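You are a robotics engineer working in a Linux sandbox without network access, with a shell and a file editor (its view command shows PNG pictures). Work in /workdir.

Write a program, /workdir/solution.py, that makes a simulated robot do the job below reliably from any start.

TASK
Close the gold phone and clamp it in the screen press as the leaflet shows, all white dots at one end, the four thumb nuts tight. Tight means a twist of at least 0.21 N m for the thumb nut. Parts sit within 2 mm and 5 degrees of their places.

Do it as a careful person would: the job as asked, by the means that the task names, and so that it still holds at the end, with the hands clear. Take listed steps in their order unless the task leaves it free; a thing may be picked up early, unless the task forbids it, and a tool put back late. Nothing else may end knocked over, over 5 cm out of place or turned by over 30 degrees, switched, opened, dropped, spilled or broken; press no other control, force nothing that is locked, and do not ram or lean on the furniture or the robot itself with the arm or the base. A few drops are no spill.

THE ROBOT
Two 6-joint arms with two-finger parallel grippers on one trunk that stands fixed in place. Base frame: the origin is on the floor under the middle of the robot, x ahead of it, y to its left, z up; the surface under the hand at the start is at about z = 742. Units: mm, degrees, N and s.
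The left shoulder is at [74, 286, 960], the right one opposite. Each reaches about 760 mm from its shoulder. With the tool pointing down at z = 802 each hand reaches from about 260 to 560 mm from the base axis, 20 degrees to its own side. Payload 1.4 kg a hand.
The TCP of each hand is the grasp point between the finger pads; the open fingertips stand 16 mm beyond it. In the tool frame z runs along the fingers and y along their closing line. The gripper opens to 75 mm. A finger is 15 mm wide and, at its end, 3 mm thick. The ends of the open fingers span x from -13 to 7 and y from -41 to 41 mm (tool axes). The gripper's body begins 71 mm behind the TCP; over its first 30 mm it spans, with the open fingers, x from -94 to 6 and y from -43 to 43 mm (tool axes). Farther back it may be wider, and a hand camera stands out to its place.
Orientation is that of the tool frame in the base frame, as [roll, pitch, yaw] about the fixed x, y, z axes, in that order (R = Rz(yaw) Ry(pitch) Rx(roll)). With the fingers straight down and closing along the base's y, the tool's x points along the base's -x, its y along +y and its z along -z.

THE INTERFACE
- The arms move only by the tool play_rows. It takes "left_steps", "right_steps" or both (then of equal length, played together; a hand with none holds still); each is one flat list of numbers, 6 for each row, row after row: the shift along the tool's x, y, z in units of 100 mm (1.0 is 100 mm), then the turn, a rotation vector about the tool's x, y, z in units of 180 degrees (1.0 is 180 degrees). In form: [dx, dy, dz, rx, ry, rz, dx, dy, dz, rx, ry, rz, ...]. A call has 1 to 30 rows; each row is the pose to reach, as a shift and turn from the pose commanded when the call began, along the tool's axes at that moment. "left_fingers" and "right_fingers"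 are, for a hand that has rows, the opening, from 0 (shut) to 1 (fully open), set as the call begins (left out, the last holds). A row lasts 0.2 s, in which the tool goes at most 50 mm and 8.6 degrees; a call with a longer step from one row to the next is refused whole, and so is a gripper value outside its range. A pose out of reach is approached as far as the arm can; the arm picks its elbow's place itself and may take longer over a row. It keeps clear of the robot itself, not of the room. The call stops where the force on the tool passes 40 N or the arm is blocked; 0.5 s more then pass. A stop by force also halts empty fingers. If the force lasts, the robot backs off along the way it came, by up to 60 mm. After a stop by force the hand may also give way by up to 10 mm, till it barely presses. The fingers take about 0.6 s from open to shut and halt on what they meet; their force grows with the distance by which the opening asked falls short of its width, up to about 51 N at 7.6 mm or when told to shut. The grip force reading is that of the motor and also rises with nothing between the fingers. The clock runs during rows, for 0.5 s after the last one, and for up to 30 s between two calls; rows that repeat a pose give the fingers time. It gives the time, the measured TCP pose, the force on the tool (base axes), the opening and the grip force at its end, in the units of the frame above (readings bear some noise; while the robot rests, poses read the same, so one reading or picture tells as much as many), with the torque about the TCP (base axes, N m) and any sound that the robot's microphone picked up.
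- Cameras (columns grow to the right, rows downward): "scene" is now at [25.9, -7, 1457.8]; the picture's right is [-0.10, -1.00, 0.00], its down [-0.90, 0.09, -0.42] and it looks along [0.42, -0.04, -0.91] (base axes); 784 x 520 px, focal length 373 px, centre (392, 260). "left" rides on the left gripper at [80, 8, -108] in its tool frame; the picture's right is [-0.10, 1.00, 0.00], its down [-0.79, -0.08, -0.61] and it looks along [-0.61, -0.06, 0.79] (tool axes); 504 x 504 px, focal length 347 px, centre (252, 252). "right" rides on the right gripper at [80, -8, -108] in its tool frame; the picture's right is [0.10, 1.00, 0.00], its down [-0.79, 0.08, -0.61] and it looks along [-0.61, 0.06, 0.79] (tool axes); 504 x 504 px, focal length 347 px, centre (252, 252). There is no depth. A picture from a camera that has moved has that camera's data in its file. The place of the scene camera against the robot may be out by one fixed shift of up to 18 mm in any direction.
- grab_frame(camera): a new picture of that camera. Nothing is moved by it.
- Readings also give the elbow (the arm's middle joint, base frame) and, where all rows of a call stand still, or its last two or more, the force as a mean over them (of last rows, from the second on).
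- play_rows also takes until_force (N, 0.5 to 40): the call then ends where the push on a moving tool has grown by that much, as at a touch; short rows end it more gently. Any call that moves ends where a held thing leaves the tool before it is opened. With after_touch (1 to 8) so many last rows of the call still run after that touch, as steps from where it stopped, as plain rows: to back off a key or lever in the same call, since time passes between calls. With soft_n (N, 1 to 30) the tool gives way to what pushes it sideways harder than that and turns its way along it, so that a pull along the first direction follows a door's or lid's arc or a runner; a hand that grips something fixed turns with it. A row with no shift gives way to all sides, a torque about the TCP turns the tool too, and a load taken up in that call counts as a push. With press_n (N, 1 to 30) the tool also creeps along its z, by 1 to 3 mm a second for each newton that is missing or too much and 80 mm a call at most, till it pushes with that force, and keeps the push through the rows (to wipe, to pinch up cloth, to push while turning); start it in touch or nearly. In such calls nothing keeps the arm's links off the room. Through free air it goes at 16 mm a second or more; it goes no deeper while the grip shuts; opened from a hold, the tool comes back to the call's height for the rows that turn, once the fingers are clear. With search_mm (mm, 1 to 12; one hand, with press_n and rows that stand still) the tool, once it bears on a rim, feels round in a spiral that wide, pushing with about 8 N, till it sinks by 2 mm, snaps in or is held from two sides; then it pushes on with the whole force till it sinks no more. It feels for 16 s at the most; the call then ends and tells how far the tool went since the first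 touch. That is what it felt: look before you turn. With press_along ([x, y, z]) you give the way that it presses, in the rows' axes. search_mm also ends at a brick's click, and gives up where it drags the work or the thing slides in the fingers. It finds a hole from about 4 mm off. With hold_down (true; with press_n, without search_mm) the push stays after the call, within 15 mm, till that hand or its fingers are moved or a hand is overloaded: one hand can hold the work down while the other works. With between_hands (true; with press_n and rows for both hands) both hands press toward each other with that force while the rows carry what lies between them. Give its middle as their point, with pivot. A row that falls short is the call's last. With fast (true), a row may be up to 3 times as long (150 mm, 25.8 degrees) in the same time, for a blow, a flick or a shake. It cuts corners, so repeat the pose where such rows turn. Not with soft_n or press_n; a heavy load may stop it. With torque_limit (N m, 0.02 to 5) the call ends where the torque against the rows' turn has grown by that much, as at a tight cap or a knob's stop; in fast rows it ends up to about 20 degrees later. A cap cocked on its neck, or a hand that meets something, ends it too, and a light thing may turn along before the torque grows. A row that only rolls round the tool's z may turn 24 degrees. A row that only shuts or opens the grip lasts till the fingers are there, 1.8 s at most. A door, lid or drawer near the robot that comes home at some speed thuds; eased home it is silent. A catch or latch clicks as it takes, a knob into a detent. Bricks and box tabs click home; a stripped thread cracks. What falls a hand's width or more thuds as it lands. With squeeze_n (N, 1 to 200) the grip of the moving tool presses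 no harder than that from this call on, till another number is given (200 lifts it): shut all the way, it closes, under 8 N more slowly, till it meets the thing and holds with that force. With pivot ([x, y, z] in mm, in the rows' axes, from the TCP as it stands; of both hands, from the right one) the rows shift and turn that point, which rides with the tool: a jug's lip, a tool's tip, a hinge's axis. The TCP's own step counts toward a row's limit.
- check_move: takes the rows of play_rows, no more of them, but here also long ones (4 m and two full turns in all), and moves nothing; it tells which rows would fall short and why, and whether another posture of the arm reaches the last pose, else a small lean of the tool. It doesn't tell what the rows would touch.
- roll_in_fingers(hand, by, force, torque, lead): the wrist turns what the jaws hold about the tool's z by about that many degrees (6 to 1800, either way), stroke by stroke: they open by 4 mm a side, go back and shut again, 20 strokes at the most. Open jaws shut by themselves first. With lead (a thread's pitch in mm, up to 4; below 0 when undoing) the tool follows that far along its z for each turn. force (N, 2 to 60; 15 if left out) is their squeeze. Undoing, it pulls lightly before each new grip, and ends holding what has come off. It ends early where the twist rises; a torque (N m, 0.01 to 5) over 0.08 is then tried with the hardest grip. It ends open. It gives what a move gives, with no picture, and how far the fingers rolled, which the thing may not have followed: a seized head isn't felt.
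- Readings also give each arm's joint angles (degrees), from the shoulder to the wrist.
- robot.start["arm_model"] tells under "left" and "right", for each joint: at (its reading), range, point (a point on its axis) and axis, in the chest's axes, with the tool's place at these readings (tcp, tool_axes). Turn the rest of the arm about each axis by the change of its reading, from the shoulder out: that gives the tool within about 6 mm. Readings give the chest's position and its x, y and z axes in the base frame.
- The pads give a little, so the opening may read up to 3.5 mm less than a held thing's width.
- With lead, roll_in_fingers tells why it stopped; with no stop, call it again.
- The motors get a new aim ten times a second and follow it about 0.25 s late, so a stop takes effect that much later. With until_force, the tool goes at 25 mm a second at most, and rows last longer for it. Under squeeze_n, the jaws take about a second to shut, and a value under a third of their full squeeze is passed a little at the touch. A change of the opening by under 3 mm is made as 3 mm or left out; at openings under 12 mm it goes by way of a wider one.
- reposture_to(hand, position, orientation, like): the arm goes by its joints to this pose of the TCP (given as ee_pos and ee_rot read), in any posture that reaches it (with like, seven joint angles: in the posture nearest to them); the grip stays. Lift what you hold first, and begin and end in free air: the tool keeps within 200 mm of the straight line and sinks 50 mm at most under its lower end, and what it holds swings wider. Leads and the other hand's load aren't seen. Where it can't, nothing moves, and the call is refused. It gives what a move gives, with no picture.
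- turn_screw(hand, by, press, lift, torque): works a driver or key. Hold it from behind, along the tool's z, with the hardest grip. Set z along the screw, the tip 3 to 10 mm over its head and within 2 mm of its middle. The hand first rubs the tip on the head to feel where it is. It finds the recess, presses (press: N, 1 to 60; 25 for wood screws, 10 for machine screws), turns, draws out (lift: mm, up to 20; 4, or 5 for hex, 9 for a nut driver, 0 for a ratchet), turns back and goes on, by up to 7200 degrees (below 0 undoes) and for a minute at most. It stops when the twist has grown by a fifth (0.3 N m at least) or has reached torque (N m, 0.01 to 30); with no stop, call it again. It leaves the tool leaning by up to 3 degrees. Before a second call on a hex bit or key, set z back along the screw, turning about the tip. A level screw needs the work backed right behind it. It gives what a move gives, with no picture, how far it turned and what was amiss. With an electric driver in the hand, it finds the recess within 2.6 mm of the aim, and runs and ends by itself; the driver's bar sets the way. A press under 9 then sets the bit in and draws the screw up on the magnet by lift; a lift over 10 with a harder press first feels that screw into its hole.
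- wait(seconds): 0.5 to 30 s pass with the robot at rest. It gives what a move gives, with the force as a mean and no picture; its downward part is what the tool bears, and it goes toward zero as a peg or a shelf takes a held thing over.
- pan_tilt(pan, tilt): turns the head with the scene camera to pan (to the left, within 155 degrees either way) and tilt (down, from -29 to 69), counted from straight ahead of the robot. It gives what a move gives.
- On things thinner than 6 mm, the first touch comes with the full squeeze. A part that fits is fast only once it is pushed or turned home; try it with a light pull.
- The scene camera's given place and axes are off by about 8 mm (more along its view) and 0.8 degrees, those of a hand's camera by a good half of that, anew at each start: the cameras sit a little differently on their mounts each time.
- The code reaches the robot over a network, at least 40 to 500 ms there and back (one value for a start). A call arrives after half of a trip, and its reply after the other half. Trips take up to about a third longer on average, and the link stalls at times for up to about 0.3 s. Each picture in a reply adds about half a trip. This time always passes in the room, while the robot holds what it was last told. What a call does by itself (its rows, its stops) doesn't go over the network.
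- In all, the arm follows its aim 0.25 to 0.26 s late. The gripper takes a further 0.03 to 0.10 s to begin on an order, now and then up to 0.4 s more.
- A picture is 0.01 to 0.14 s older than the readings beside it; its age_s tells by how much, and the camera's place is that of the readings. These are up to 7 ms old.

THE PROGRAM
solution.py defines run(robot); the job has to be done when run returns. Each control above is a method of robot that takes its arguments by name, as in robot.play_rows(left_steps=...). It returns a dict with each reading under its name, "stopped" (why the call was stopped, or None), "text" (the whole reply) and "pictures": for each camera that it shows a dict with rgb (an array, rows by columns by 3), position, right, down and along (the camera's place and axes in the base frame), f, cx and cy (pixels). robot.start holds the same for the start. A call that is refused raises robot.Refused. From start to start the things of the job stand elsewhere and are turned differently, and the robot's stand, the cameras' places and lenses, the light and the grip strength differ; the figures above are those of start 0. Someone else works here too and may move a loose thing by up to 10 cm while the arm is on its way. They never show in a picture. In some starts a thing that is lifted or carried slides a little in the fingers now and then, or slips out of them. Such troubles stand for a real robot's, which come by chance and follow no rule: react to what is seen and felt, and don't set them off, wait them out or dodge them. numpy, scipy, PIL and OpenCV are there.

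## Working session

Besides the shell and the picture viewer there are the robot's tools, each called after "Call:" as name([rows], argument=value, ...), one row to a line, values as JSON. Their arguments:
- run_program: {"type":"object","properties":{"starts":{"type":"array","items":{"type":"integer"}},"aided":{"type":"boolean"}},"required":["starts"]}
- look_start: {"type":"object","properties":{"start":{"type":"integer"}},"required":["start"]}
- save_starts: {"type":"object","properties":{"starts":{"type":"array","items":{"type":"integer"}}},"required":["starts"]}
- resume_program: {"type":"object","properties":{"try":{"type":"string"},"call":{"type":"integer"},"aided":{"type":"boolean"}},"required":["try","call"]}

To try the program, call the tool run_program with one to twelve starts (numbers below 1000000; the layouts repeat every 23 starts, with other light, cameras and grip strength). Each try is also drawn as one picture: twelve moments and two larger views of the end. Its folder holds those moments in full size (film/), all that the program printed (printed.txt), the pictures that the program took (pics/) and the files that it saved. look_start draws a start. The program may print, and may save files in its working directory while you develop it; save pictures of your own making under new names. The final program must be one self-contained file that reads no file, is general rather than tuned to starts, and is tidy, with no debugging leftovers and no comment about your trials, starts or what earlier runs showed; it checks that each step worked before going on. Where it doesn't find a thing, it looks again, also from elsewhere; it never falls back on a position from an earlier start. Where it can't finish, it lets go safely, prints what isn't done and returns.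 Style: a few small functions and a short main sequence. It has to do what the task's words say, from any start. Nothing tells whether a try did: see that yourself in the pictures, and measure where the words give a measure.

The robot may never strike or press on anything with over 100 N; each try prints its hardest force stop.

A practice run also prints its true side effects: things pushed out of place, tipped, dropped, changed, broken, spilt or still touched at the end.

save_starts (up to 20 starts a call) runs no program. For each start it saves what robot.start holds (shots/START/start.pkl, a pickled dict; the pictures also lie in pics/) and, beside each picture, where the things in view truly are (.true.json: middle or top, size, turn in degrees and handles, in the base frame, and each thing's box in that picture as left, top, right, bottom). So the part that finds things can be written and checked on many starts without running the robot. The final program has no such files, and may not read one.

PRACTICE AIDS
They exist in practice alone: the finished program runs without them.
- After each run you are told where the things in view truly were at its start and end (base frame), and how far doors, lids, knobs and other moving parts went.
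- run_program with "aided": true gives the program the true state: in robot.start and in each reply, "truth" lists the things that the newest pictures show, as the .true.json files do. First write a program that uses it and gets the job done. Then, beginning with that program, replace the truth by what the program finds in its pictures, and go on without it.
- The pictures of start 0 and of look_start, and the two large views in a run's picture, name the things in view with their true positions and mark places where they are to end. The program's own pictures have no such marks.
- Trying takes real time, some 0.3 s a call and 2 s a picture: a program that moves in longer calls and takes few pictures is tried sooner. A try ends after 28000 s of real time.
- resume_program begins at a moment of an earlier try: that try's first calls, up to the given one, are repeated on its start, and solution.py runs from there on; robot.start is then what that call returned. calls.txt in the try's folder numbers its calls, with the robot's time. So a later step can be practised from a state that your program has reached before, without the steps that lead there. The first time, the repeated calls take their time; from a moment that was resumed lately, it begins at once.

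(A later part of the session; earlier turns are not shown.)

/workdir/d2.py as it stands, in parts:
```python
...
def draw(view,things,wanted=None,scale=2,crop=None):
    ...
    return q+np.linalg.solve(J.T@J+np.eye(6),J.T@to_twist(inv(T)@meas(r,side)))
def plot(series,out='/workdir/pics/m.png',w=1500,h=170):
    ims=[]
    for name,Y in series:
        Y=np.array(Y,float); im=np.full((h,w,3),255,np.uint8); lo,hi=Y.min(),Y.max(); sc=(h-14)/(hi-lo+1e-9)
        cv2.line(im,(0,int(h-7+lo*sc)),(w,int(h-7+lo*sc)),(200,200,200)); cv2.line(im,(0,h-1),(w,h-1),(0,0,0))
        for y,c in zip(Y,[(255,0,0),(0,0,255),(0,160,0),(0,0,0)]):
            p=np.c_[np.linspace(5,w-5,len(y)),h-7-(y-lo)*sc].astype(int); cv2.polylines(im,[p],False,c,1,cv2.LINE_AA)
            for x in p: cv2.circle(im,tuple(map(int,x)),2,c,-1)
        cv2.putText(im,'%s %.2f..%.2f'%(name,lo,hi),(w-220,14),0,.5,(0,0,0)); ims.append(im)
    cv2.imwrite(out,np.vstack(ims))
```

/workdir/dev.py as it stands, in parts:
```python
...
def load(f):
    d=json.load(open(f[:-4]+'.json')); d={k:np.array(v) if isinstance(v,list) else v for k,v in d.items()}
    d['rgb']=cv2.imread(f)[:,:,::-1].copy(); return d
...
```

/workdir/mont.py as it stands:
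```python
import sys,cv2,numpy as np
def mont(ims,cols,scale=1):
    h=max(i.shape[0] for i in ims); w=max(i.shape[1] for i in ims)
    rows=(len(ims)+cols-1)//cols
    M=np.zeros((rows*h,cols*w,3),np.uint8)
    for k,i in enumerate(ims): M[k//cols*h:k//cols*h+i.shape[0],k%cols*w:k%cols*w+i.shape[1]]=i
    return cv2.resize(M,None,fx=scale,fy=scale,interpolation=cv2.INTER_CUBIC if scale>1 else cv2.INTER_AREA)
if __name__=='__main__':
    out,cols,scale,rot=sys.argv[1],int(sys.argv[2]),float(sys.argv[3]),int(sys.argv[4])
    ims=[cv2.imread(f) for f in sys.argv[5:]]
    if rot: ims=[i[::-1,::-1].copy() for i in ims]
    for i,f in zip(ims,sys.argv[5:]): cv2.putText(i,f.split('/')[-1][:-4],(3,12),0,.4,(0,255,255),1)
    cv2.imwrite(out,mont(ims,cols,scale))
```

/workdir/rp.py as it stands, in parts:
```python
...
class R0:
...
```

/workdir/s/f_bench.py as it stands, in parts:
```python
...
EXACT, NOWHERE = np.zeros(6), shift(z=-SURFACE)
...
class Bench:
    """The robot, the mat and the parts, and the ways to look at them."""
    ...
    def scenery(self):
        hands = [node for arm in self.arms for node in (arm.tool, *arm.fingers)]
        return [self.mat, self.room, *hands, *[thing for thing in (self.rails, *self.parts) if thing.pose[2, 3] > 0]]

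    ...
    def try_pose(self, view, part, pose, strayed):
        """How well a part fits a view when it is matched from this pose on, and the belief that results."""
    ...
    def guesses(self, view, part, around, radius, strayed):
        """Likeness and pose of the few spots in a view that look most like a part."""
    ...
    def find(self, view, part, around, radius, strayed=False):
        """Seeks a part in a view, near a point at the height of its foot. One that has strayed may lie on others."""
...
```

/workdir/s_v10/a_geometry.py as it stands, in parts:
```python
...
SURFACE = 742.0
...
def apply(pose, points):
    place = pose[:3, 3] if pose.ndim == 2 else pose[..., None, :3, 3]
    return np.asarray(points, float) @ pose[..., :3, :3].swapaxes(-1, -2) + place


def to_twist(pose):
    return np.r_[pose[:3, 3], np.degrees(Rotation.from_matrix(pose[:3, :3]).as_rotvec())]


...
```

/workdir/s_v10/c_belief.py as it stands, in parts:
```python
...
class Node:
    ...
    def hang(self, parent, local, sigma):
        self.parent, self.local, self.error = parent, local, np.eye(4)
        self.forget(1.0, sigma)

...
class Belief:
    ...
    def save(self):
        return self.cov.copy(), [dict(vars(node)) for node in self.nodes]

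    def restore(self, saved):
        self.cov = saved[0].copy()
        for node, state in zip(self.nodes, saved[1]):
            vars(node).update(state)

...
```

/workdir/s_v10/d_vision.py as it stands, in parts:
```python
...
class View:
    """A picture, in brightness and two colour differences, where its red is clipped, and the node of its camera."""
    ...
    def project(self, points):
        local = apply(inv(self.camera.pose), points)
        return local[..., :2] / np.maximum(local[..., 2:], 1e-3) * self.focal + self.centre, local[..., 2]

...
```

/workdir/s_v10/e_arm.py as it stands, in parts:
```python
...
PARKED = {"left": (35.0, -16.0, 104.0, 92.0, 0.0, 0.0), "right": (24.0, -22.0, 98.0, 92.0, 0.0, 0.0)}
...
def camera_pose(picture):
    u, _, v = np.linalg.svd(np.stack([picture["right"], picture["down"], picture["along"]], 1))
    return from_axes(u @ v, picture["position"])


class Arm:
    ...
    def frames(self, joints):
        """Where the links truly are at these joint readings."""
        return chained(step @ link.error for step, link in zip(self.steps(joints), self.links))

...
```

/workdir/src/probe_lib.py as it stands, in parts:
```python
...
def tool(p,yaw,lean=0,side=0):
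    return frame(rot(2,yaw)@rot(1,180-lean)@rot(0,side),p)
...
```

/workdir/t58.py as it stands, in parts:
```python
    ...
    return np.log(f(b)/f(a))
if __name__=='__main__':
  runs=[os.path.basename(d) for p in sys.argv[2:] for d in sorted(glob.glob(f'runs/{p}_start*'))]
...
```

Call:
run_program(starts=[134,125,136,138,146,147,149,157,135,137,139,140])

```text
start 134: the program ran to its end; ended at 1515 s after 785 calls; force stops 0; side effects: none; picture: runs/057_start134/film.png
truly, at the start (base frame, mm): screen press base middle [463.0, 196.0, 770.0], turned 143.0 degrees; pressing pad middle [208.0, 180.0, 744.0], turned -47.0 degrees; open gold phone middle [594.0, 116.0, 745.0], turned 44.0 degrees; small logic board middle [506.0, -94.0, 744.0], turned 79.0 degrees; narrow silver battery middle [434.0, -26.0, 744.0], turned 161.0 degrees; small phone screen middle [643.0, 54.0, 751.0], turned 45.0 degrees; pressing pad middle [360.0, 80.0, 744.0], turned -173.0 degrees; press plate middle [341.0, 330.0, 756.0], turned 49.0 degrees; thumb nut middle [457.0, 30.0, 749.0], turned -124.0 degrees; thumb nut middle [503.0, 2.0, 749.0], turned -143.0 degrees; thumb nut middle [578.0, -22.0, 749.0], turned 152.0 degrees; thumb nut middle [249.0, 240.0, 749.0], turned -109.0 degrees; tablet battery middle [255.0, 445.0, 745.0], turned -45.0 degrees; tablet main board middle [152.0, 400.0, 751.0], turned -45.0 degrees; press leaflet middle [581.0, 404.0, 873.0], turned -44.0 degrees; tablet battery middle [198.0, 502.0, 745.0], turned -45.0 degrees
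truly, at the end (base frame, mm): screen press base middle [463.0, 196.0, 770.0], turned 142.0 degrees; press plate middle [463.0, 195.0, 791.0], turned 142.0 degrees; thumb nut middle [547.0, 188.0, 790.0], turned -129.0 degrees; thumb nut middle [378.0, 204.0, 790.0], turned -139.0 degrees; thumb nut middle [492.0, 117.0, 790.0], turned 163.0 degrees; thumb nut middle [433.0, 276.0, 790.0], turned -110.0 degrees; tablet main board middle [152.0, 400.0, 751.0], turned -45.0 degrees; tablet battery middle [255.0, 445.0, 745.0], turned -45.0 degrees; tablet battery middle [198.0, 502.0, 745.0], turned -45.0 degrees; open tablet middle [57.0, 608.0, 755.0], turned -45.0 degrees; tablet speaker middle [-67.0, 527.0, 745.0], turned -45.0 degrees; tablet leaflet middle [218.0, 770.0, 873.0], turned -45.0 degrees; press leaflet middle [581.0, 404.0, 873.0], turned -44.0 degrees

start 125: the program ran to its end; ended at 2172 s after 1099 calls; force stops 0; side effects: none; picture: runs/057_start125/film.png
truly, at the start (base frame, mm): screen press base middle [507.0, 141.0, 770.0], turned 59.0 degrees; pressing pad middle [236.0, 171.0, 744.0], turned -43.0 degrees; open gold phone middle [619.0, 74.0, 745.0], turned 45.0 degrees; small logic board middle [518.0, -152.0, 744.0], turned 46.0 degrees; narrow silver battery middle [473.0, -95.0, 744.0], turned -140.0 degrees; small phone screen middle [674.0, 15.0, 751.0], turned 47.0 degrees; pressing pad middle [348.0, 63.0, 744.0], turned -55.0 degrees; press plate middle [424.0, 315.0, 756.0], turned -46.0 degrees; thumb nut middle [422.0, -20.0, 749.0], turned -28.0 degrees; thumb nut middle [563.0, -6.0, 749.0], turned 127.0 degrees; thumb nut middle [548.0, -102.0, 749.0], turned 105.0 degrees; thumb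 nut middle [347.0, 183.0, 749.0], turned 68.0 degrees; tablet main board middle [187.0, 364.0, 751.0], turned -45.0 degrees; tablet battery middle [290.0, 410.0, 745.0], turned -45.0 degrees; tablet battery middle [233.0, 467.0, 745.0], turned -45.0 degrees
truly, at the end (base frame, mm): screen press base middle [507.0, 142.0, 770.0], turned 58.0 degrees; press plate middle [506.0, 141.0, 791.0], turned -122.0 degrees; thumb nut middle [507.0, 57.0, 790.0], turned 104.0 degrees; thumb nut middle [583.0, 179.0, 790.0], turned 128.0 degrees; thumb nut middle [431.0, 104.0, 790.0], turned 115.0 degrees; thumb nut middle [506.0, 226.0, 790.0], turned 43.0 degrees; tablet main board middle [187.0, 364.0, 751.0], turned -45.0 degrees; tablet battery middle [233.0, 467.0, 745.0], turned -45.0 degrees; tablet battery middle [290.0, 410.0, 745.0], turned -45.0 degrees; open tablet middle [92.0, 573.0, 755.0], turned -45.0 degrees; tablet leaflet middle [254.0, 734.0, 873.0], turned -45.0 degrees

start 136: the program ran to its end; ended at 1599 s after 1052 calls; force stops 0; side effects: none; picture: runs/057_start136/film.png
truly, at the start (base frame, mm): screen press base middle [499.0, 46.0, 770.0], turned -43.0 degrees; pressing pad middle [252.0, 11.0, 744.0], turned -37.0 degrees; open gold phone middle [620.0, -62.0, 745.0], turned 46.0 degrees; small logic board middle [594.0, -241.0, 744.0], turned -23.0 degrees; narrow silver battery middle [417.0, -11.0, 744.0], turned 139.0 degrees; small phone screen middle [682.0, -131.0, 751.0], turned 45.0 degrees; pressing pad middle [347.0, -112.0, 744.0], turned -10.0 degrees; press plate middle [368.0, 163.0, 756.0], turned 45.0 degrees; thumb nut middle [476.0, -147.0, 749.0], turned -21.0 degrees; thumb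 nut middle [568.0, -184.0, 749.0], turned -179.0 degrees; thumb nut middle [484.0, -221.0, 749.0], turned -66.0 degrees; thumb nut middle [326.0, 36.0, 749.0], turned 151.0 degrees; tablet main board middle [187.0, 223.0, 751.0], turned -45.0 degrees; tablet battery middle [290.0, 269.0, 745.0], turned -45.0 degrees; tablet battery middle [233.0, 325.0, 745.0], turned -45.0 degrees; press leaflet middle [676.0, 200.0, 873.0], turned -43.0 degrees
truly, at the end (base frame, mm): screen press base middle [499.0, 46.0, 770.0], turned -43.0 degrees; press plate middle [499.0, 46.0, 791.0], turned -44.0 degrees; thumb nut middle [416.0, 63.0, 790.0], turned -17.0 degrees; thumb nut middle [520.0, -36.0, 790.0], turned -162.0 degrees; thumb nut middle [478.0, 128.0, 790.0], turned -53.0 degrees; thumb nut middle [582.0, 29.0, 790.0], turned 157.0 degrees; open tablet middle [92.0, 431.0, 755.0], turned -45.0 degrees; tablet battery middle [233.0, 325.0, 745.0], turned -45.0 degrees; tablet leaflet middle [254.0, 593.0, 873.0], turned -45.0 degrees; tablet battery middle [290.0, 269.0, 745.0], turned -45.0 degrees; tablet main board middle [187.0, 223.0, 751.0], turned -45.0 degrees

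start 138: the program ran to its end; ended at 18 s after 11 calls; force stops 0; side effects: none; picture: runs/057_start138/film.png
truly, at the start (base frame, mm): screen press base middle [466.0, 72.0, 770.0], turned -66.0 degrees; pressing pad middle [201.0, 60.0, 744.0], turned -45.0 degrees; open gold phone middle [592.0, -31.0, 745.0], turned 53.0 degrees; small logic board middle [487.0, -309.0, 744.0], turned -64.0 degrees; narrow silver battery middle [465.0, -212.0, 744.0], turned 163.0 degrees; small phone screen middle [647.0, -95.0, 751.0], turned 45.0 degrees; pressing pad middle [373.0, -59.0, 744.0], turned 108.0 degrees; press plate middle [332.0, 198.0, 756.0], turned 45.0 degrees; thumb nut middle [493.0, -138.0, 749.0], turned 6.0 degrees; thumb nut middle [538.0, -168.0, 749.0], turned 140.0 degrees; thumb nut middle [532.0, -271.0, 749.0], turned -129.0 degrees; thumb nut middle [307.0, 21.0, 749.0], turned 98.0 degrees; tablet battery middle [255.0, 304.0, 745.0], turned -45.0 degrees; tablet main board middle [152.0, 258.0, 751.0], turned -45.0 degrees; press leaflet middle [591.0, 265.0, 873.0], turned -48.0 degrees; tablet battery middle [198.0, 361.0, 745.0], turned -45.0 degrees
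truly, at the end (base frame, mm): screen press base middle [466.0, 72.0, 770.0], turned -66.0 degrees; pressing pad middle [201.0, 60.0, 744.0], turned -45.0 degrees; open gold phone middle [592.0, -31.0, 745.0], turned 53.0 degrees; small logic board middle [487.0, -309.0, 744.0], turned -64.0 degrees; narrow silver battery middle [465.0, -212.0, 744.0], turned 163.0 degrees; small phone screen middle [647.0, -95.0, 751.0], turned 45.0 degrees; pressing pad middle [373.0, -59.0, 744.0], turned 108.0 degrees; press plate middle [332.0, 198.0, 756.0], turned 45.0 degrees; thumb nut middle [493.0, -138.0, 749.0], turned 6.0 degrees; thumb nut middle [538.0, -168.0, 749.0], turned 140.0 degrees; thumb nut middle [532.0, -271.0, 749.0], turned -129.0 degrees; thumb nut middle [307.0, 21.0, 749.0], turned 98.0 degrees; tablet battery middle [198.0, 361.0, 745.0], turned -45.0 degrees; tablet battery middle [255.0, 304.0, 745.0], turned -45.0 degrees; tablet main board middle [152.0, 258.0, 751.0], turned -45.0 degrees; tablet leaflet middle [218.0, 628.0, 873.0], turned -45.0 degrees
Stopped: not found: mat, base, plate, pad, pad, screen, phone, battery, nut, nut, nut, nut, board. Not done: finding the parts, first pad, phone, board, battery, screen, second pad, plate, a nut, a nut, a nut, a nut, running the nuts down, tightening the nuts

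start 146: the program ran to its end; ended at 1306 s after 802 calls; force stops 0; side effects: none; picture: runs/057_start146/film.png
truly, at the start (base frame, mm): screen press base middle [428.0, 255.0, 770.0], turned -56.0 degrees; pressing pad middle [357.0, 147.0, 744.0], turned -48.0 degrees; open gold phone middle [544.0, 153.0, 745.0], turned 38.0 degrees; small logic board middle [457.0, -118.0, 744.0], turned 22.0 degrees; narrow silver battery middle [350.0, 9.0, 744.0], turned 62.0 degrees; small phone screen middle [609.0, 92.0, 751.0], turned 45.0 degrees; pressing pad middle [269.0, 120.0, 744.0], turned -45.0 degrees; press plate middle [295.0, 384.0, 756.0], turned 46.0 degrees; thumb nut middle [466.0, 69.0, 749.0], turned -64.0 degrees; thumb nut middle [415.0, -29.0, 749.0], turned -167.0 degrees; thumb nut middle [467.0, 0.0, 749.0], turned -146.0 degrees; thumb nut middle [212.0, 239.0, 749.0], turned 91.0 degrees; tablet battery middle [219.0, 481.0, 745.0], turned -45.0 degrees; press leaflet middle [671.0, 364.0, 873.0], turned -45.0 degrees
truly, at the end (base frame, mm): screen press base middle [428.0, 255.0, 770.0], turned -56.0 degrees; press plate middle [428.0, 255.0, 791.0], turned 124.0 degrees; thumb nut middle [505.0, 221.0, 790.0], turned -58.0 degrees; thumb nut middle [425.0, 340.0, 790.0], turned 35.0 degrees; thumb nut middle [351.0, 290.0, 790.0], turned 40.0 degrees; thumb nut middle [431.0, 171.0, 790.0], turned -65.0 degrees; tablet battery middle [219.0, 481.0, 745.0], turned -45.0 degrees; tablet battery middle [163.0, 537.0, 745.0], turned -45.0 degrees; open tablet middle [21.0, 643.0, 755.0], turned -45.0 degrees; tablet leaflet middle [183.0, 805.0, 873.0], turned -45.0 degrees

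start 147: the program ran to its end; ended at 1956 s after 1241 calls; force stops 0; side effects: none; picture: runs/057_start147/film.png
truly, at the start (base frame, mm): screen press base middle [542.0, 121.0, 770.0], turned 32.0 degrees; pressing pad middle [265.0, 124.0, 744.0], turned -45.0 degrees; open gold phone middle [654.0, 39.0, 745.0], turned 45.0 degrees; small logic board middle [455.0, 26.0, 744.0], turned 175.0 degrees; narrow silver battery middle [464.0, -58.0, 744.0], turned -23.0 degrees; small phone screen middle [718.0, -25.0, 751.0], turned 45.0 degrees; pressing pad middle [375.0, 14.0, 744.0], turned -45.0 degrees; press plate middle [420.0, 253.0, 756.0], turned 42.0 degrees; thumb nut middle [492.0, -20.0, 749.0], turned -69.0 degrees; thumb nut middle [528.0, -108.0, 749.0], turned -5.0 degrees; thumb nut middle [583.0, -40.0, 749.0], turned -135.0 degrees; thumb nut middle [370.0, 119.0, 749.0], turned -55.0 degrees; tablet battery middle [325.0, 375.0, 745.0], turned -45.0 degrees; shield can middle [194.0, 251.0, 744.0], turned -45.0 degrees; tablet main board middle [223.0, 329.0, 751.0], turned -45.0 degrees; tablet battery middle [269.0, 431.0, 745.0], turned -45.0 degrees
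truly, at the end (base frame, mm): screen press base middle [542.0, 121.0, 770.0], turned 32.0 degrees; press plate middle [543.0, 120.0, 791.0], turned 32.0 degrees; thumb nut middle [505.0, 45.0, 790.0], turned -80.0 degrees; thumb nut middle [457.0, 121.0, 790.0], turned 19.0 degrees; thumb nut middle [627.0, 120.0, 790.0], turned -149.0 degrees; thumb nut middle [580.0, 197.0, 790.0], turned 78.0 degrees; tablet main board middle [223.0, 329.0, 751.0], turned -45.0 degrees; tablet battery middle [269.0, 431.0, 745.0], turned -45.0 degrees; tablet battery middle [325.0, 375.0, 745.0], turned -45.0 degrees; shield can middle [194.0, 251.0, 744.0], turned -45.0 degrees; open tablet middle [127.0, 537.0, 755.0], turned -45.0 degrees; tablet leaflet middle [289.0, 699.0, 873.0], turned -45.0 degrees

start 149: the program ran to its end; ended at 1485 s after 928 calls; force stops 0; side effects: none; picture: runs/057_start149/film.png
truly, at the start (base frame, mm): screen press base middle [494.0, 177.0, 770.0], turned -46.0 degrees; pressing pad middle [229.0, 161.0, 744.0], turned -41.0 degrees; open gold phone middle [619.0, 70.0, 745.0], turned 49.0 degrees; small logic board middle [537.0, -143.0, 744.0], turned 17.0 degrees; narrow silver battery middle [444.0, -35.0, 744.0], turned -38.0 degrees; small phone screen middle [674.0, 11.0, 751.0], turned 44.0 degrees; pressing pad middle [352.0, 44.0, 744.0], turned -115.0 degrees; press plate middle [368.0, 307.0, 756.0], turned 45.0 degrees; thumb nut middle [530.0, -2.0, 749.0], turned 47.0 degrees; thumb nut middle [496.0, -99.0, 749.0], turned -145.0 degrees; thumb nut middle [599.0, -62.0, 749.0], turned 158.0 degrees; thumb nut middle [309.0, 186.0, 749.0], turned -26.0 degrees; tablet battery middle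 [290.0, 410.0, 745.0], turned -45.0 degrees; tablet main board middle [187.0, 364.0, 751.0], turned -45.0 degrees; tablet battery middle [233.0, 467.0, 745.0], turned -45.0 degrees; press leaflet middle [691.0, 334.0, 873.0], turned -44.0 degrees
truly, at the end (base frame, mm): screen press base middle [494.0, 178.0, 770.0], turned -46.0 degrees; press plate middle [493.0, 178.0, 791.0], turned 134.0 degrees; thumb nut middle [411.0, 198.0, 790.0], turned 47.0 degrees; thumb nut middle [476.0, 260.0, 790.0], turned -126.0 degrees; thumb nut middle [512.0, 95.0, 790.0], turned 156.0 degrees; thumb nut middle [576.0, 157.0, 790.0], turned -26.0 degrees; tablet main board middle [187.0, 364.0, 751.0], turned -45.0 degrees; tablet battery middle [233.0, 467.0, 745.0], turned -45.0 degrees; tablet battery middle [290.0, 410.0, 745.0], turned -45.0 degrees; open tablet middle [92.0, 573.0, 755.0], turned -45.0 degrees; tablet leaflet middle [254.0, 734.0, 873.0], turned -45.0 degrees

start 157: the program ran to its end; ended at 1455 s after 914 calls; force stops 0; side effects: none; picture: runs/057_start157/film.png
truly, at the start (base frame, mm): screen press base middle [463.0, 196.0, 770.0], turned 143.0 degrees; pressing pad middle [208.0, 180.0, 744.0], turned -47.0 degrees; open gold phone middle [594.0, 116.0, 745.0], turned 44.0 degrees; small logic board middle [506.0, -94.0, 744.0], turned 79.0 degrees; narrow silver battery middle [434.0, -26.0, 744.0], turned 161.0 degrees; small phone screen middle [643.0, 54.0, 751.0], turned 45.0 degrees; pressing pad middle [360.0, 80.0, 744.0], turned -173.0 degrees; press plate middle [341.0, 330.0, 756.0], turned 49.0 degrees; thumb nut middle [457.0, 30.0, 749.0], turned -124.0 degrees; thumb nut middle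 [503.0, 2.0, 749.0], turned -143.0 degrees; thumb nut middle [578.0, -22.0, 749.0], turned 152.0 degrees; thumb nut middle [249.0, 240.0, 749.0], turned -109.0 degrees; tablet main board middle [152.0, 400.0, 751.0], turned -45.0 degrees; tablet battery middle [255.0, 445.0, 745.0], turned -45.0 degrees; press leaflet middle [581.0, 404.0, 873.0], turned -44.0 degrees; tablet battery middle [198.0, 502.0, 745.0], turned -45.0 degrees
truly, at the end (base frame, mm): screen press base middle [463.0, 196.0, 770.0], turned 143.0 degrees; pressing pad middle [462.0, 196.0, 760.0], turned 142.0 degrees; press plate middle [463.0, 196.0, 791.0], turned 143.0 degrees; thumb nut middle [547.0, 188.0, 790.0], turned -127.0 degrees; thumb nut middle [378.0, 204.0, 790.0], turned -138.0 degrees; thumb nut middle [492.0, 117.0, 790.0], turned 166.0 degrees; thumb nut middle [433.0, 276.0, 790.0], turned 18.0 degrees; tablet main board middle [152.0, 400.0, 751.0], turned -45.0 degrees; tablet battery middle [255.0, 445.0, 745.0], turned -45.0 degrees; tablet battery middle [198.0, 502.0, 745.0], turned -45.0 degrees; open tablet middle [57.0, 608.0, 755.0], turned -45.0 degrees; tablet speaker middle [-67.0, 527.0, 745.0], turned -45.0 degrees; tablet leaflet middle [218.0, 770.0, 873.0], turned -45.0 degrees; press leaflet middle [581.0, 404.0, 873.0], turned -44.0 degrees

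start 135: the program ran to its end; ended at 2075 s after 1364 calls; force stops 0; side effects: none; picture: runs/057_start135/film.png
truly, at the start (base frame, mm): screen press base middle [546.0, 154.0, 770.0], turned -46.0 degrees; pressing pad middle [270.0, 135.0, 744.0], turned -47.0 degrees; open gold phone middle [659.0, 31.0, 745.0], turned 40.0 degrees; small logic board middle [486.0, 42.0, 744.0], turned 132.0 degrees; narrow silver battery middle [634.0, -135.0, 744.0], turned -90.0 degrees; small phone screen middle [718.0, -25.0, 751.0], turned 45.0 degrees; pressing pad middle [383.0, 23.0, 744.0], turned -44.0 degrees; press plate middle [407.0, 253.0, 756.0], turned 49.0 degrees; thumb nut middle [546.0, 15.0, 749.0], turned -128.0 degrees; thumb nut middle [474.0, -44.0, 749.0], turned 67.0 degrees; thumb nut middle [562.0, -101.0, 749.0], turned -168.0 degrees; thumb nut middle [401.0, 97.0, 749.0], turned -70.0 degrees; shield can middle [194.0, 251.0, 744.0], turned -45.0 degrees; tablet main board middle [223.0, 329.0, 751.0], turned -45.0 degrees; tablet battery middle [325.0, 375.0, 745.0], turned -45.0 degrees; tablet battery middle [269.0, 431.0, 745.0], turned -45.0 degrees
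truly, at the end (base frame, mm): screen press base middle [546.0, 154.0, 770.0], turned -46.0 degrees; press plate middle [546.0, 154.0, 791.0], turned 134.0 degrees; thumb nut middle [463.0, 174.0, 790.0], turned -134.0 degrees; thumb nut middle [528.0, 237.0, 790.0], turned 83.0 degrees; thumb nut middle [564.0, 71.0, 790.0], turned -174.0 degrees; thumb nut middle [628.0, 133.0, 790.0], turned -60.0 degrees; tablet main board middle [223.0, 329.0, 751.0], turned -45.0 degrees; tablet battery middle [269.0, 431.0, 745.0], turned -45.0 degrees; tablet battery middle [325.0, 375.0, 745.0], turned -45.0 degrees; shield can middle [194.0, 251.0, 744.0], turned -45.0 degrees; open tablet middle [127.0, 537.0, 755.0], turned -45.0 degrees; tablet leaflet middle [289.0, 699.0, 873.0], turned -45.0 degrees

start 137: the program ran to its end; ended at 2198 s after 1528 calls; force stops 0; side effects: none; picture: runs/057_start137/film.png
truly, at the start (base frame, mm): screen press base middle [529.0, 82.0, 770.0], turned -54.0 degrees; pressing pad middle [266.0, 52.0, 744.0], turned -41.0 degrees; open gold phone middle [633.0, -47.0, 745.0], turned -139.0 degrees; small logic board middle [546.0, -254.0, 744.0], turned -126.0 degrees; narrow silver battery middle [518.0, -179.0, 744.0], turned 145.0 degrees; small phone screen middle [706.0, -104.0, 751.0], turned 46.0 degrees; pressing pad middle [387.0, -35.0, 744.0], turned 33.0 degrees; press plate middle [403.0, 198.0, 756.0], turned 45.0 degrees; thumb nut middle [495.0, -98.0, 749.0], turned 172.0 degrees; thumb nut middle [601.0, -172.0, 749.0], turned 141.0 degrees; thumb nut middle [621.0, -258.0, 749.0], turned 157.0 degrees; thumb nut middle [295.0, 118.0, 749.0], turned 152.0 degrees; shield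 can middle [194.0, 180.0, 744.0], turned -45.0 degrees; tablet main board middle [223.0, 258.0, 751.0], turned -45.0 degrees; tablet battery middle [325.0, 304.0, 745.0], turned -45.0 degrees; tablet battery middle [269.0, 361.0, 745.0], turned -45.0 degrees
truly, at the end (base frame, mm): screen press base middle [530.0, 82.0, 770.0], turned -54.0 degrees; press plate middle [530.0, 83.0, 791.0], turned 126.0 degrees; thumb nut middle [451.0, 113.0, 790.0], turned -175.0 degrees; thumb nut middle [523.0, 167.0, 790.0], turned 179.0 degrees; thumb nut middle [536.0, -3.0, 790.0], turned -154.0 degrees; thumb nut middle [608.0, 51.0, 790.0], turned 155.0 degrees; open tablet middle [127.0, 467.0, 755.0], turned -45.0 degrees; tablet battery middle [269.0, 361.0, 745.0], turned -45.0 degrees; tablet main board middle [223.0, 258.0, 751.0], turned -45.0 degrees; tablet battery middle [325.0, 304.0, 745.0], turned -45.0 degrees; tablet leaflet middle [289.0, 628.0, 873.0], turned -45.0 degrees; shield can middle [194.0, 180.0, 744.0], turned -45.0 degrees

start 139: the program ran to its end; ended at 1703 s after 932 calls; force stops 0; side effects: none; picture: runs/057_start139/film.png
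truly, at the start (base frame, mm): screen press base middle [533.0, 276.0, 770.0], turned -10.0 degrees; pressing pad middle [270.0, 258.0, 744.0], turned -46.0 degrees; open gold phone middle [654.0, 180.0, 745.0], turned 45.0 degrees; small logic board middle [415.0, 37.0, 744.0], turned -52.0 degrees; narrow silver battery middle [476.0, 98.0, 744.0], turned 18.0 degrees; small phone screen middle [718.0, 117.0, 751.0], turned 45.0 degrees; pressing pad middle [388.0, 175.0, 744.0], turned -51.0 degrees; press plate middle [403.0, 410.0, 756.0], turned 45.0 degrees; thumb nut middle [527.0, 46.0, 749.0], turned 100.0 degrees; thumb nut middle [634.0, 54.0, 749.0], turned -8.0 degrees; thumb nut middle [574.0, -47.0, 749.0], turned -21.0 degrees; thumb nut middle [283.0, 338.0, 749.0], turned -47.0 degrees; shield can middle [194.0, 392.0, 744.0], turned -45.0 degrees; tablet main board middle [223.0, 470.0, 751.0], turned -45.0 degrees; tablet battery middle [325.0, 516.0, 745.0], turned -45.0 degrees; tablet battery middle [269.0, 573.0, 745.0], turned -45.0 degrees
truly, at the end (base frame, mm): screen press base middle [533.0, 276.0, 770.0], turned -11.0 degrees; press plate middle [533.0, 276.0, 791.0], turned 169.0 degrees; thumb nut middle [454.0, 245.0, 790.0], turned 102.0 degrees; thumb nut middle [596.0, 218.0, 790.0], turned -8.0 degrees; thumb nut middle [471.0, 333.0, 790.0], turned -17.0 degrees; thumb nut middle [612.0, 307.0, 790.0], turned -140.0 degrees; shield can middle [194.0, 392.0, 744.0], turned -45.0 degrees; tablet main board middle [223.0, 470.0, 751.0], turned -45.0 degrees; tablet battery middle [325.0, 516.0, 745.0], turned -45.0 degrees; tablet battery middle [269.0, 573.0, 745.0], turned -45.0 degrees; small camera middle [-7.0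, 516.0, 745.0], turned -45.0 degrees; open tablet middle [127.0, 679.0, 755.0], turned -45.0 degrees

start 140: the program ran to its end; ended at 1580 s after 1027 calls; force stops 0; side effects: none; picture: runs/057_start140/film.png
truly, at the start (base frame, mm): screen press base middle [473.0, 276.0, 770.0], turned -150.0 degrees; pressing pad middle [280.0, 301.0, 744.0], turned -131.0 degrees; open gold phone middle [610.0, 226.0, 745.0], turned 49.0 degrees; small logic board middle [524.0, 20.0, 744.0], turned -107.0 degrees; narrow silver battery middle [501.0, 158.0, 744.0], turned 39.0 degrees; small phone screen middle [682.0, 152.0, 751.0], turned 45.0 degrees; pressing pad middle [349.0, 122.0, 744.0], turned -75.0 degrees; press plate middle [368.0, 446.0, 756.0], turned 47.0 degrees; thumb nut middle [576.0, 123.0, 749.0], turned 157.0 degrees; thumb nut middle [516.0, 97.0, 749.0], turned 51.0 degrees; thumb nut middle [592.0, -22.0, 747.0], turned -100.0 degrees; thumb nut middle [240.0, 351.0, 749.0], turned -51.0 degrees; tablet main board middle [187.0, 506.0, 751.0], turned -45.0 degrees; tablet battery middle [290.0, 552.0, 745.0], turned -45.0 degrees; tablet battery middle [233.0, 608.0, 745.0], turned -45.0 degrees; press leaflet middle [658.0, 491.0, 873.0], turned -40.0 degrees
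truly, at the end (base frame, mm): screen press base middle [473.0, 276.0, 770.0], turned -150.0 degrees; pressing pad middle [473.0, 276.0, 760.0], turned -150.0 degrees; press plate middle [473.0, 276.0, 791.0], turned -151.0 degrees; thumb nut middle [558.0, 273.0, 790.0], turned 135.0 degrees; thumb nut middle [433.0, 202.0, 790.0], turned -172.0 degrees; thumb nut middle [388.0, 280.0, 790.0], turned -102.0 degrees; thumb nut middle [513.0, 351.0, 790.0], turned 145.0 degrees; tablet main board middle [187.0, 506.0, 751.0], turned -45.0 degrees; tablet battery middle [290.0, 552.0, 745.0], turned -45.0 degrees; tablet battery middle [233.0, 608.0, 745.0], turned -45.0 degrees; small camera middle [-42.0, 552.0, 745.0], turned -45.0 degrees; open tablet middle [92.0, 714.0, 755.0], turned -45.0 degrees
```

```bash
cd /workdir; ls runs/057_start138/pics/*.png; cat > t63.py <<'E'
from rp import *
import d2
def setup(f):
    b=Bench(R0); p=json.load(open(f[:-4]+'.json')); p['rgb']=cv2.imread(f)[...,::-1]
    for a in b.arms: a.tool.hang(a.tool.parent,inv(a.tool.parent.pose)@a.frames(np.array(PARKED[a.side],float))[-1],EXACT)
    b.head.hang(b.room,camera_pose(p),(12,12,15,.6,.6,.6)); return b,View(p,b.head)
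if __name__=='__main__':
    ims=[]
    for f in sorted(glob.glob(f'runs/{sys.argv[1]}/pics/*scene.png'))[1:4]:
        b,v=setup(f); b.find(v,b.mat,(450,100,SURFACE),300)
        G=b.guesses(v,b.mat,(450,100,SURFACE),300,False)
        b.belief.restore(b.try_pose(v,b.mat,G[0][1],False)[1])
        ims.append(draw(v,b.scenery(),[b.mat],2,(150,600,80,460)))
    cv2.imwrite('pics/m.png',mont(ims,2))
E
python3 t63.py 057_start138
```

```text
runs/057_start138/pics/000_left.png
runs/057_start138/pics/000_right.png
runs/057_start138/pics/000_scene.png
runs/057_start138/pics/006_scene.png
runs/057_start138/pics/009_scene.png
runs/057_start138/pics/012_scene.png
    evidence 0.13 0.58 False
    evidence 0.61 0.98 False
  find mat [427.71  19.45 742.  ] 45.47 0.00 0.61 18.41 0.28262082
    evidence 0.46 1.16 False
not found mat [   0.    0. -742.] 0.00 0.00 0.00 1.02 4
    evidence 0.13 0.58 False
    evidence 0.70 1.18 False
  find mat [427.11  20.06 742.  ] 45.32 0.00 0.70 19.02 0.2966855
    evidence 0.14 0.60 False
    evidence 0.43 1.06 False
not found mat [   0.    0. -742.] 0.00 0.00 0.00 1.02 4
    evidence 0.70 1.18 False
    evidence 0.12 0.53 False
    evidence 0.60 1.01 False
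  find mat [427.65  19.41 742.  ] 45.68 0.00 0.60 18.55 0.27053055
    evidence 0.13 0.53 False
not found mat [   0.    0. -742.] 0.00 0.00 0.00 1.02 4
    evidence 0.12 0.53 False
```

View /workdir/pics/m.png

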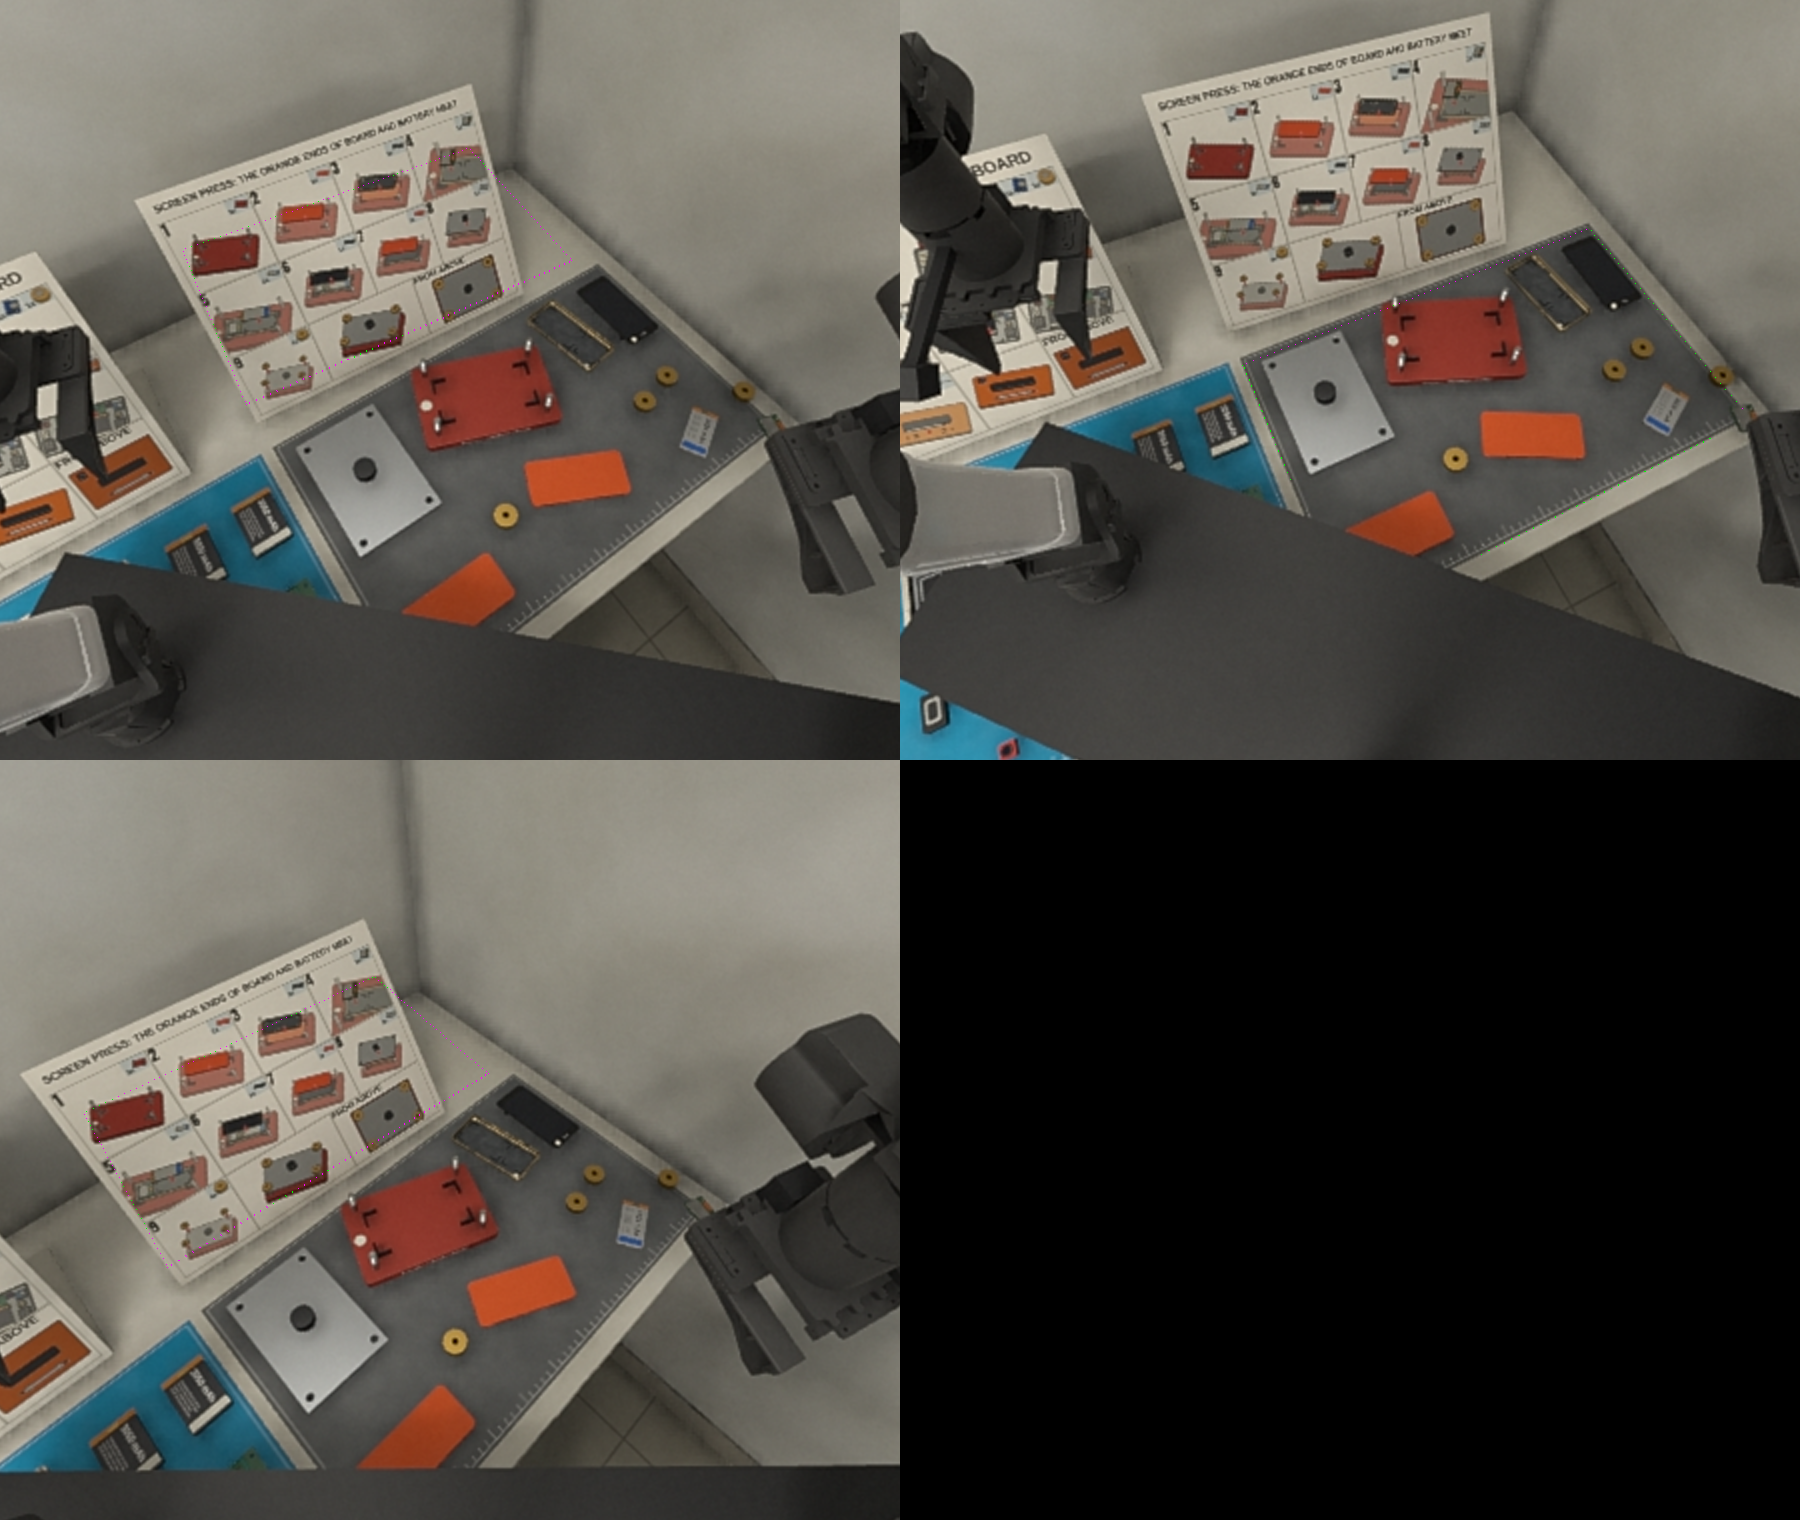

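```bash
cd /workdir; cat > t64.py <<'E'
from t63 import *
d2.dev_log=d2.dev_find=lambda *a:0
def firsts():
    seen={}
    for f in sorted(glob.glob('runs/0[2345]*_start*/pics/006_scene.png'),reverse=True):
        seen.setdefault(int(f.split('start')[1].split('/')[0]),f)
    return dict(sorted(seen.items(),key=lambda x:(x[0]%23,x[0])))
if __name__=='__main__':
  out={}
  for s,f in list(firsts().items())[int(sys.argv[1])::2]:
    b,v=setup(f); G=b.guesses(v,b.mat,(450,100,SURFACE),300,False); res=[]; s0=b.belief.save()
    for lk,pose in G:
        m,bel=b.try_pose(v,b.mat,pose,False); b.belief.restore(bel); res.append((float(lk),float(m),pose,b.mat.pose,to_twist(b.head.error))); b.belief.restore(s0)
    out[s]=res
  pickle.dump(out,open(f'h{sys.argv[1]}.pkl','wb'))
E
export OMP_NUM_THREADS=1; (timeout 560 python3 t64.py 0 & timeout 560 python3 t64.py 1; wait); python3 - <<'E'
import pickle,numpy as np
R={**pickle.load(open('h0.pkl','rb')),**pickle.load(open('h1.pkl','rb'))}; pickle.dump(R,open('mats.pkl','wb'))
np.set_printoptions(precision=1,suppress=True,linewidth=200)
print(len(R))
for s,res in sorted(R.items(),key=lambda x:max(r[0]+r[1] for r in x[1]))[:22]:
    best=max(res,key=lambda r:r[0]+r[1])
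    print(s,s%23,[(round(r[0],2),round(r[1],2),int(np.linalg.norm(r[3][:2,3]-best[3][:2,3]))) for r in res],best[3][:2,3],best[4])
E
```

```text
134
138 0 [(0.29, 0.13, 423), (0.28, 0.61, 0), (0.26, 0.46, 129)] [427.7  19.4] [-2.6  0.6 12.6 -0.  -0.2  0.1]
16 16 [(0.47, 0.61, 0), (0.36, 0.32, 71)] [449.8 114.2] [-2.6  1.   9.5 -0.1 -0.1  0. ]
41 18 [(0.45, 0.65, 0), (0.34, 0.36, 99)] [456.4 179.5] [-5.2 -1.9 19.3 -0.1  0.  -0.1]
90 21 [(0.43, 0.68, 0)] [450.1 -24.2] [-2.8  1.7  3.3 -0.1 -0.  -0. ]
136 21 [(0.42, 0.69, 0)] [457.   -9.6] [-1.4  0.6  9.9 -0.  -0.1  0. ]
34 11 [(0.44, 0.67, 0), (0.37, 0.39, 71), (0.33, 0.05, 203)] [442.  121.6] [-1.7  2.3 24.  -0.2 -0.1  0. ]
0 0 [(0.43, 0.69, 0), (0.35, 0.42, 61), (0.31, 0.57, 129)] [427.5  27. ] [-0.  -0.8 13.6  0.  -0.   0. ]
129 14 [(0.5, 0.64, 0), (0.38, 0.47, 61)] [456.9 201.7] [-2.7  1.6 15.  -0.2 -0.  -0. ]
113 21 [(0.25, 0.9, 0), (0.25, 0.42, 91), (0.24, 0.33, 193)] [469.8 -37.4] [12.8  0.6 47.9 -0.1  0.5 -0.2]
31 8 [(0.34, 0.83, 0), (0.32, 0.75, 60), (0.24, 0.34, 201)] [377.8 180. ] [ -2.6   2.6 -10.9   0.1  -0.2   0.1]
122 7 [(0.48, 0.68, 0), (0.38, 0.54, 72)] [457.3  48.5] [-4.2  0.2  2.8 -0.  -0.1  0. ]
17 17 [(0.51, 0.66, 0), (0.43, 0.46, 66)] [456.2 201.5] [-3.8 -1.4 25.8 -0.1 -0.   0. ]
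130 15 [(0.48, 0.7, 0), (0.34, 0.4, 67)] [471.4 121.7] [-1.2 -0.6 11.5 -0.1  0.  -0. ]
109 17 [(0.53, 0.66, 0), (0.42, 0.5, 66)] [456.9 172.8] [ 0.   2.3 14.9 -0.1  0.1 -0. ]
76 7 [(0.38, 0.83, 0), (0.35, 0.62, 60), (0.27, 0.55, 134)] [442.9  41.6] [-1.2 -0.3 -4.   0.1 -0.   0. ]
44 21 [(0.43, 0.78, 0), (0.33, 0.45, 66)] [457.7  -9.7] [-4.   4.3  2.3 -0.1 -0.1 -0. ]
87 18 [(0.52, 0.7, 0)] [478.6 194.3] [-3.8 -0.4 14.1 -0.2  0.1 -0.1]
115 0 [(0.37, 0.85, 0), (0.35, 0.54, 67), (0.29, 0.57, 144)] [427.9  34.1] [-2.5 -1.6  2.8  0.1 -0.  -0. ]
127 12 [(0.52, 0.72, 0), (0.39, 0.55, 72)] [456.8  56.1] [-0.8 -0.6 11.6 -0.  -0.   0. ]
53 7 [(0.41, 0.84, 0), (0.35, 0.51, 67), (0.29, 0.54, 139)] [435.3  48.7] [-2.   0.7  4.3  0.1  0.  -0. ]
57 11 [(0.43, 0.83, 0), (0.37, 0.53, 71), (0.3, 0.58, 134)] [450.3 121.7] [-1.9 -0.3 -7.2  0.  -0.1  0. ]
100 8 [(0.46, 0.82, 0), (0.39, 0.58, 61)] [398.7 179.9] [-2.   0.1  8.7 -0.1 -0.  -0. ]
```

```bash
cd /workdir; cat > t65.py <<'E'
from t64 import *
F=firsts(); R=pickle.load(open('mats.pkl','rb')); ims=[]
for s in map(int,sys.argv[1:]):
    b,v=setup(F[s]); best=max(R[s],key=lambda r:r[0]+r[1])
    b.belief.restore(b.try_pose(v,b.mat,best[2],False)[1])
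    g=np.dstack([*np.meshgrid(np.arange(215,-215,-.8),np.arange(320,-320,-.8),indexing='ij')]); P=apply(b.mat.pose,np.dstack([g,g[...,0]*0]).reshape(-1,3))
    px=v.project(P)[0].reshape(*g.shape).astype(np.float32)
    im=cv2.remap(v.rgb[...,::-1].astype(np.uint8),px[...,0],px[...,1],cv2.INTER_CUBIC)
    for x in np.arange(-175,176,12.5):
        for y in(-277.5,277.5): cv2.circle(im,(int((320-y)/.8),int((215-x)/.8)),1,(0,255,0),-1)
    for y in np.arange(-277.5,278,15):
        for x in(-175,175): cv2.circle(im,(int((320-y)/.8),int((215-x)/.8)),1,(0,255,0),-1)
    cv2.putText(im,str(s),(4,20),0,.7,(0,255,255),2); ims.append(im)
cv2.imwrite('pics/m.png',mont(ims,2))
E
python3 t65.py 138 16 113 41
```

```text
(no output)
```

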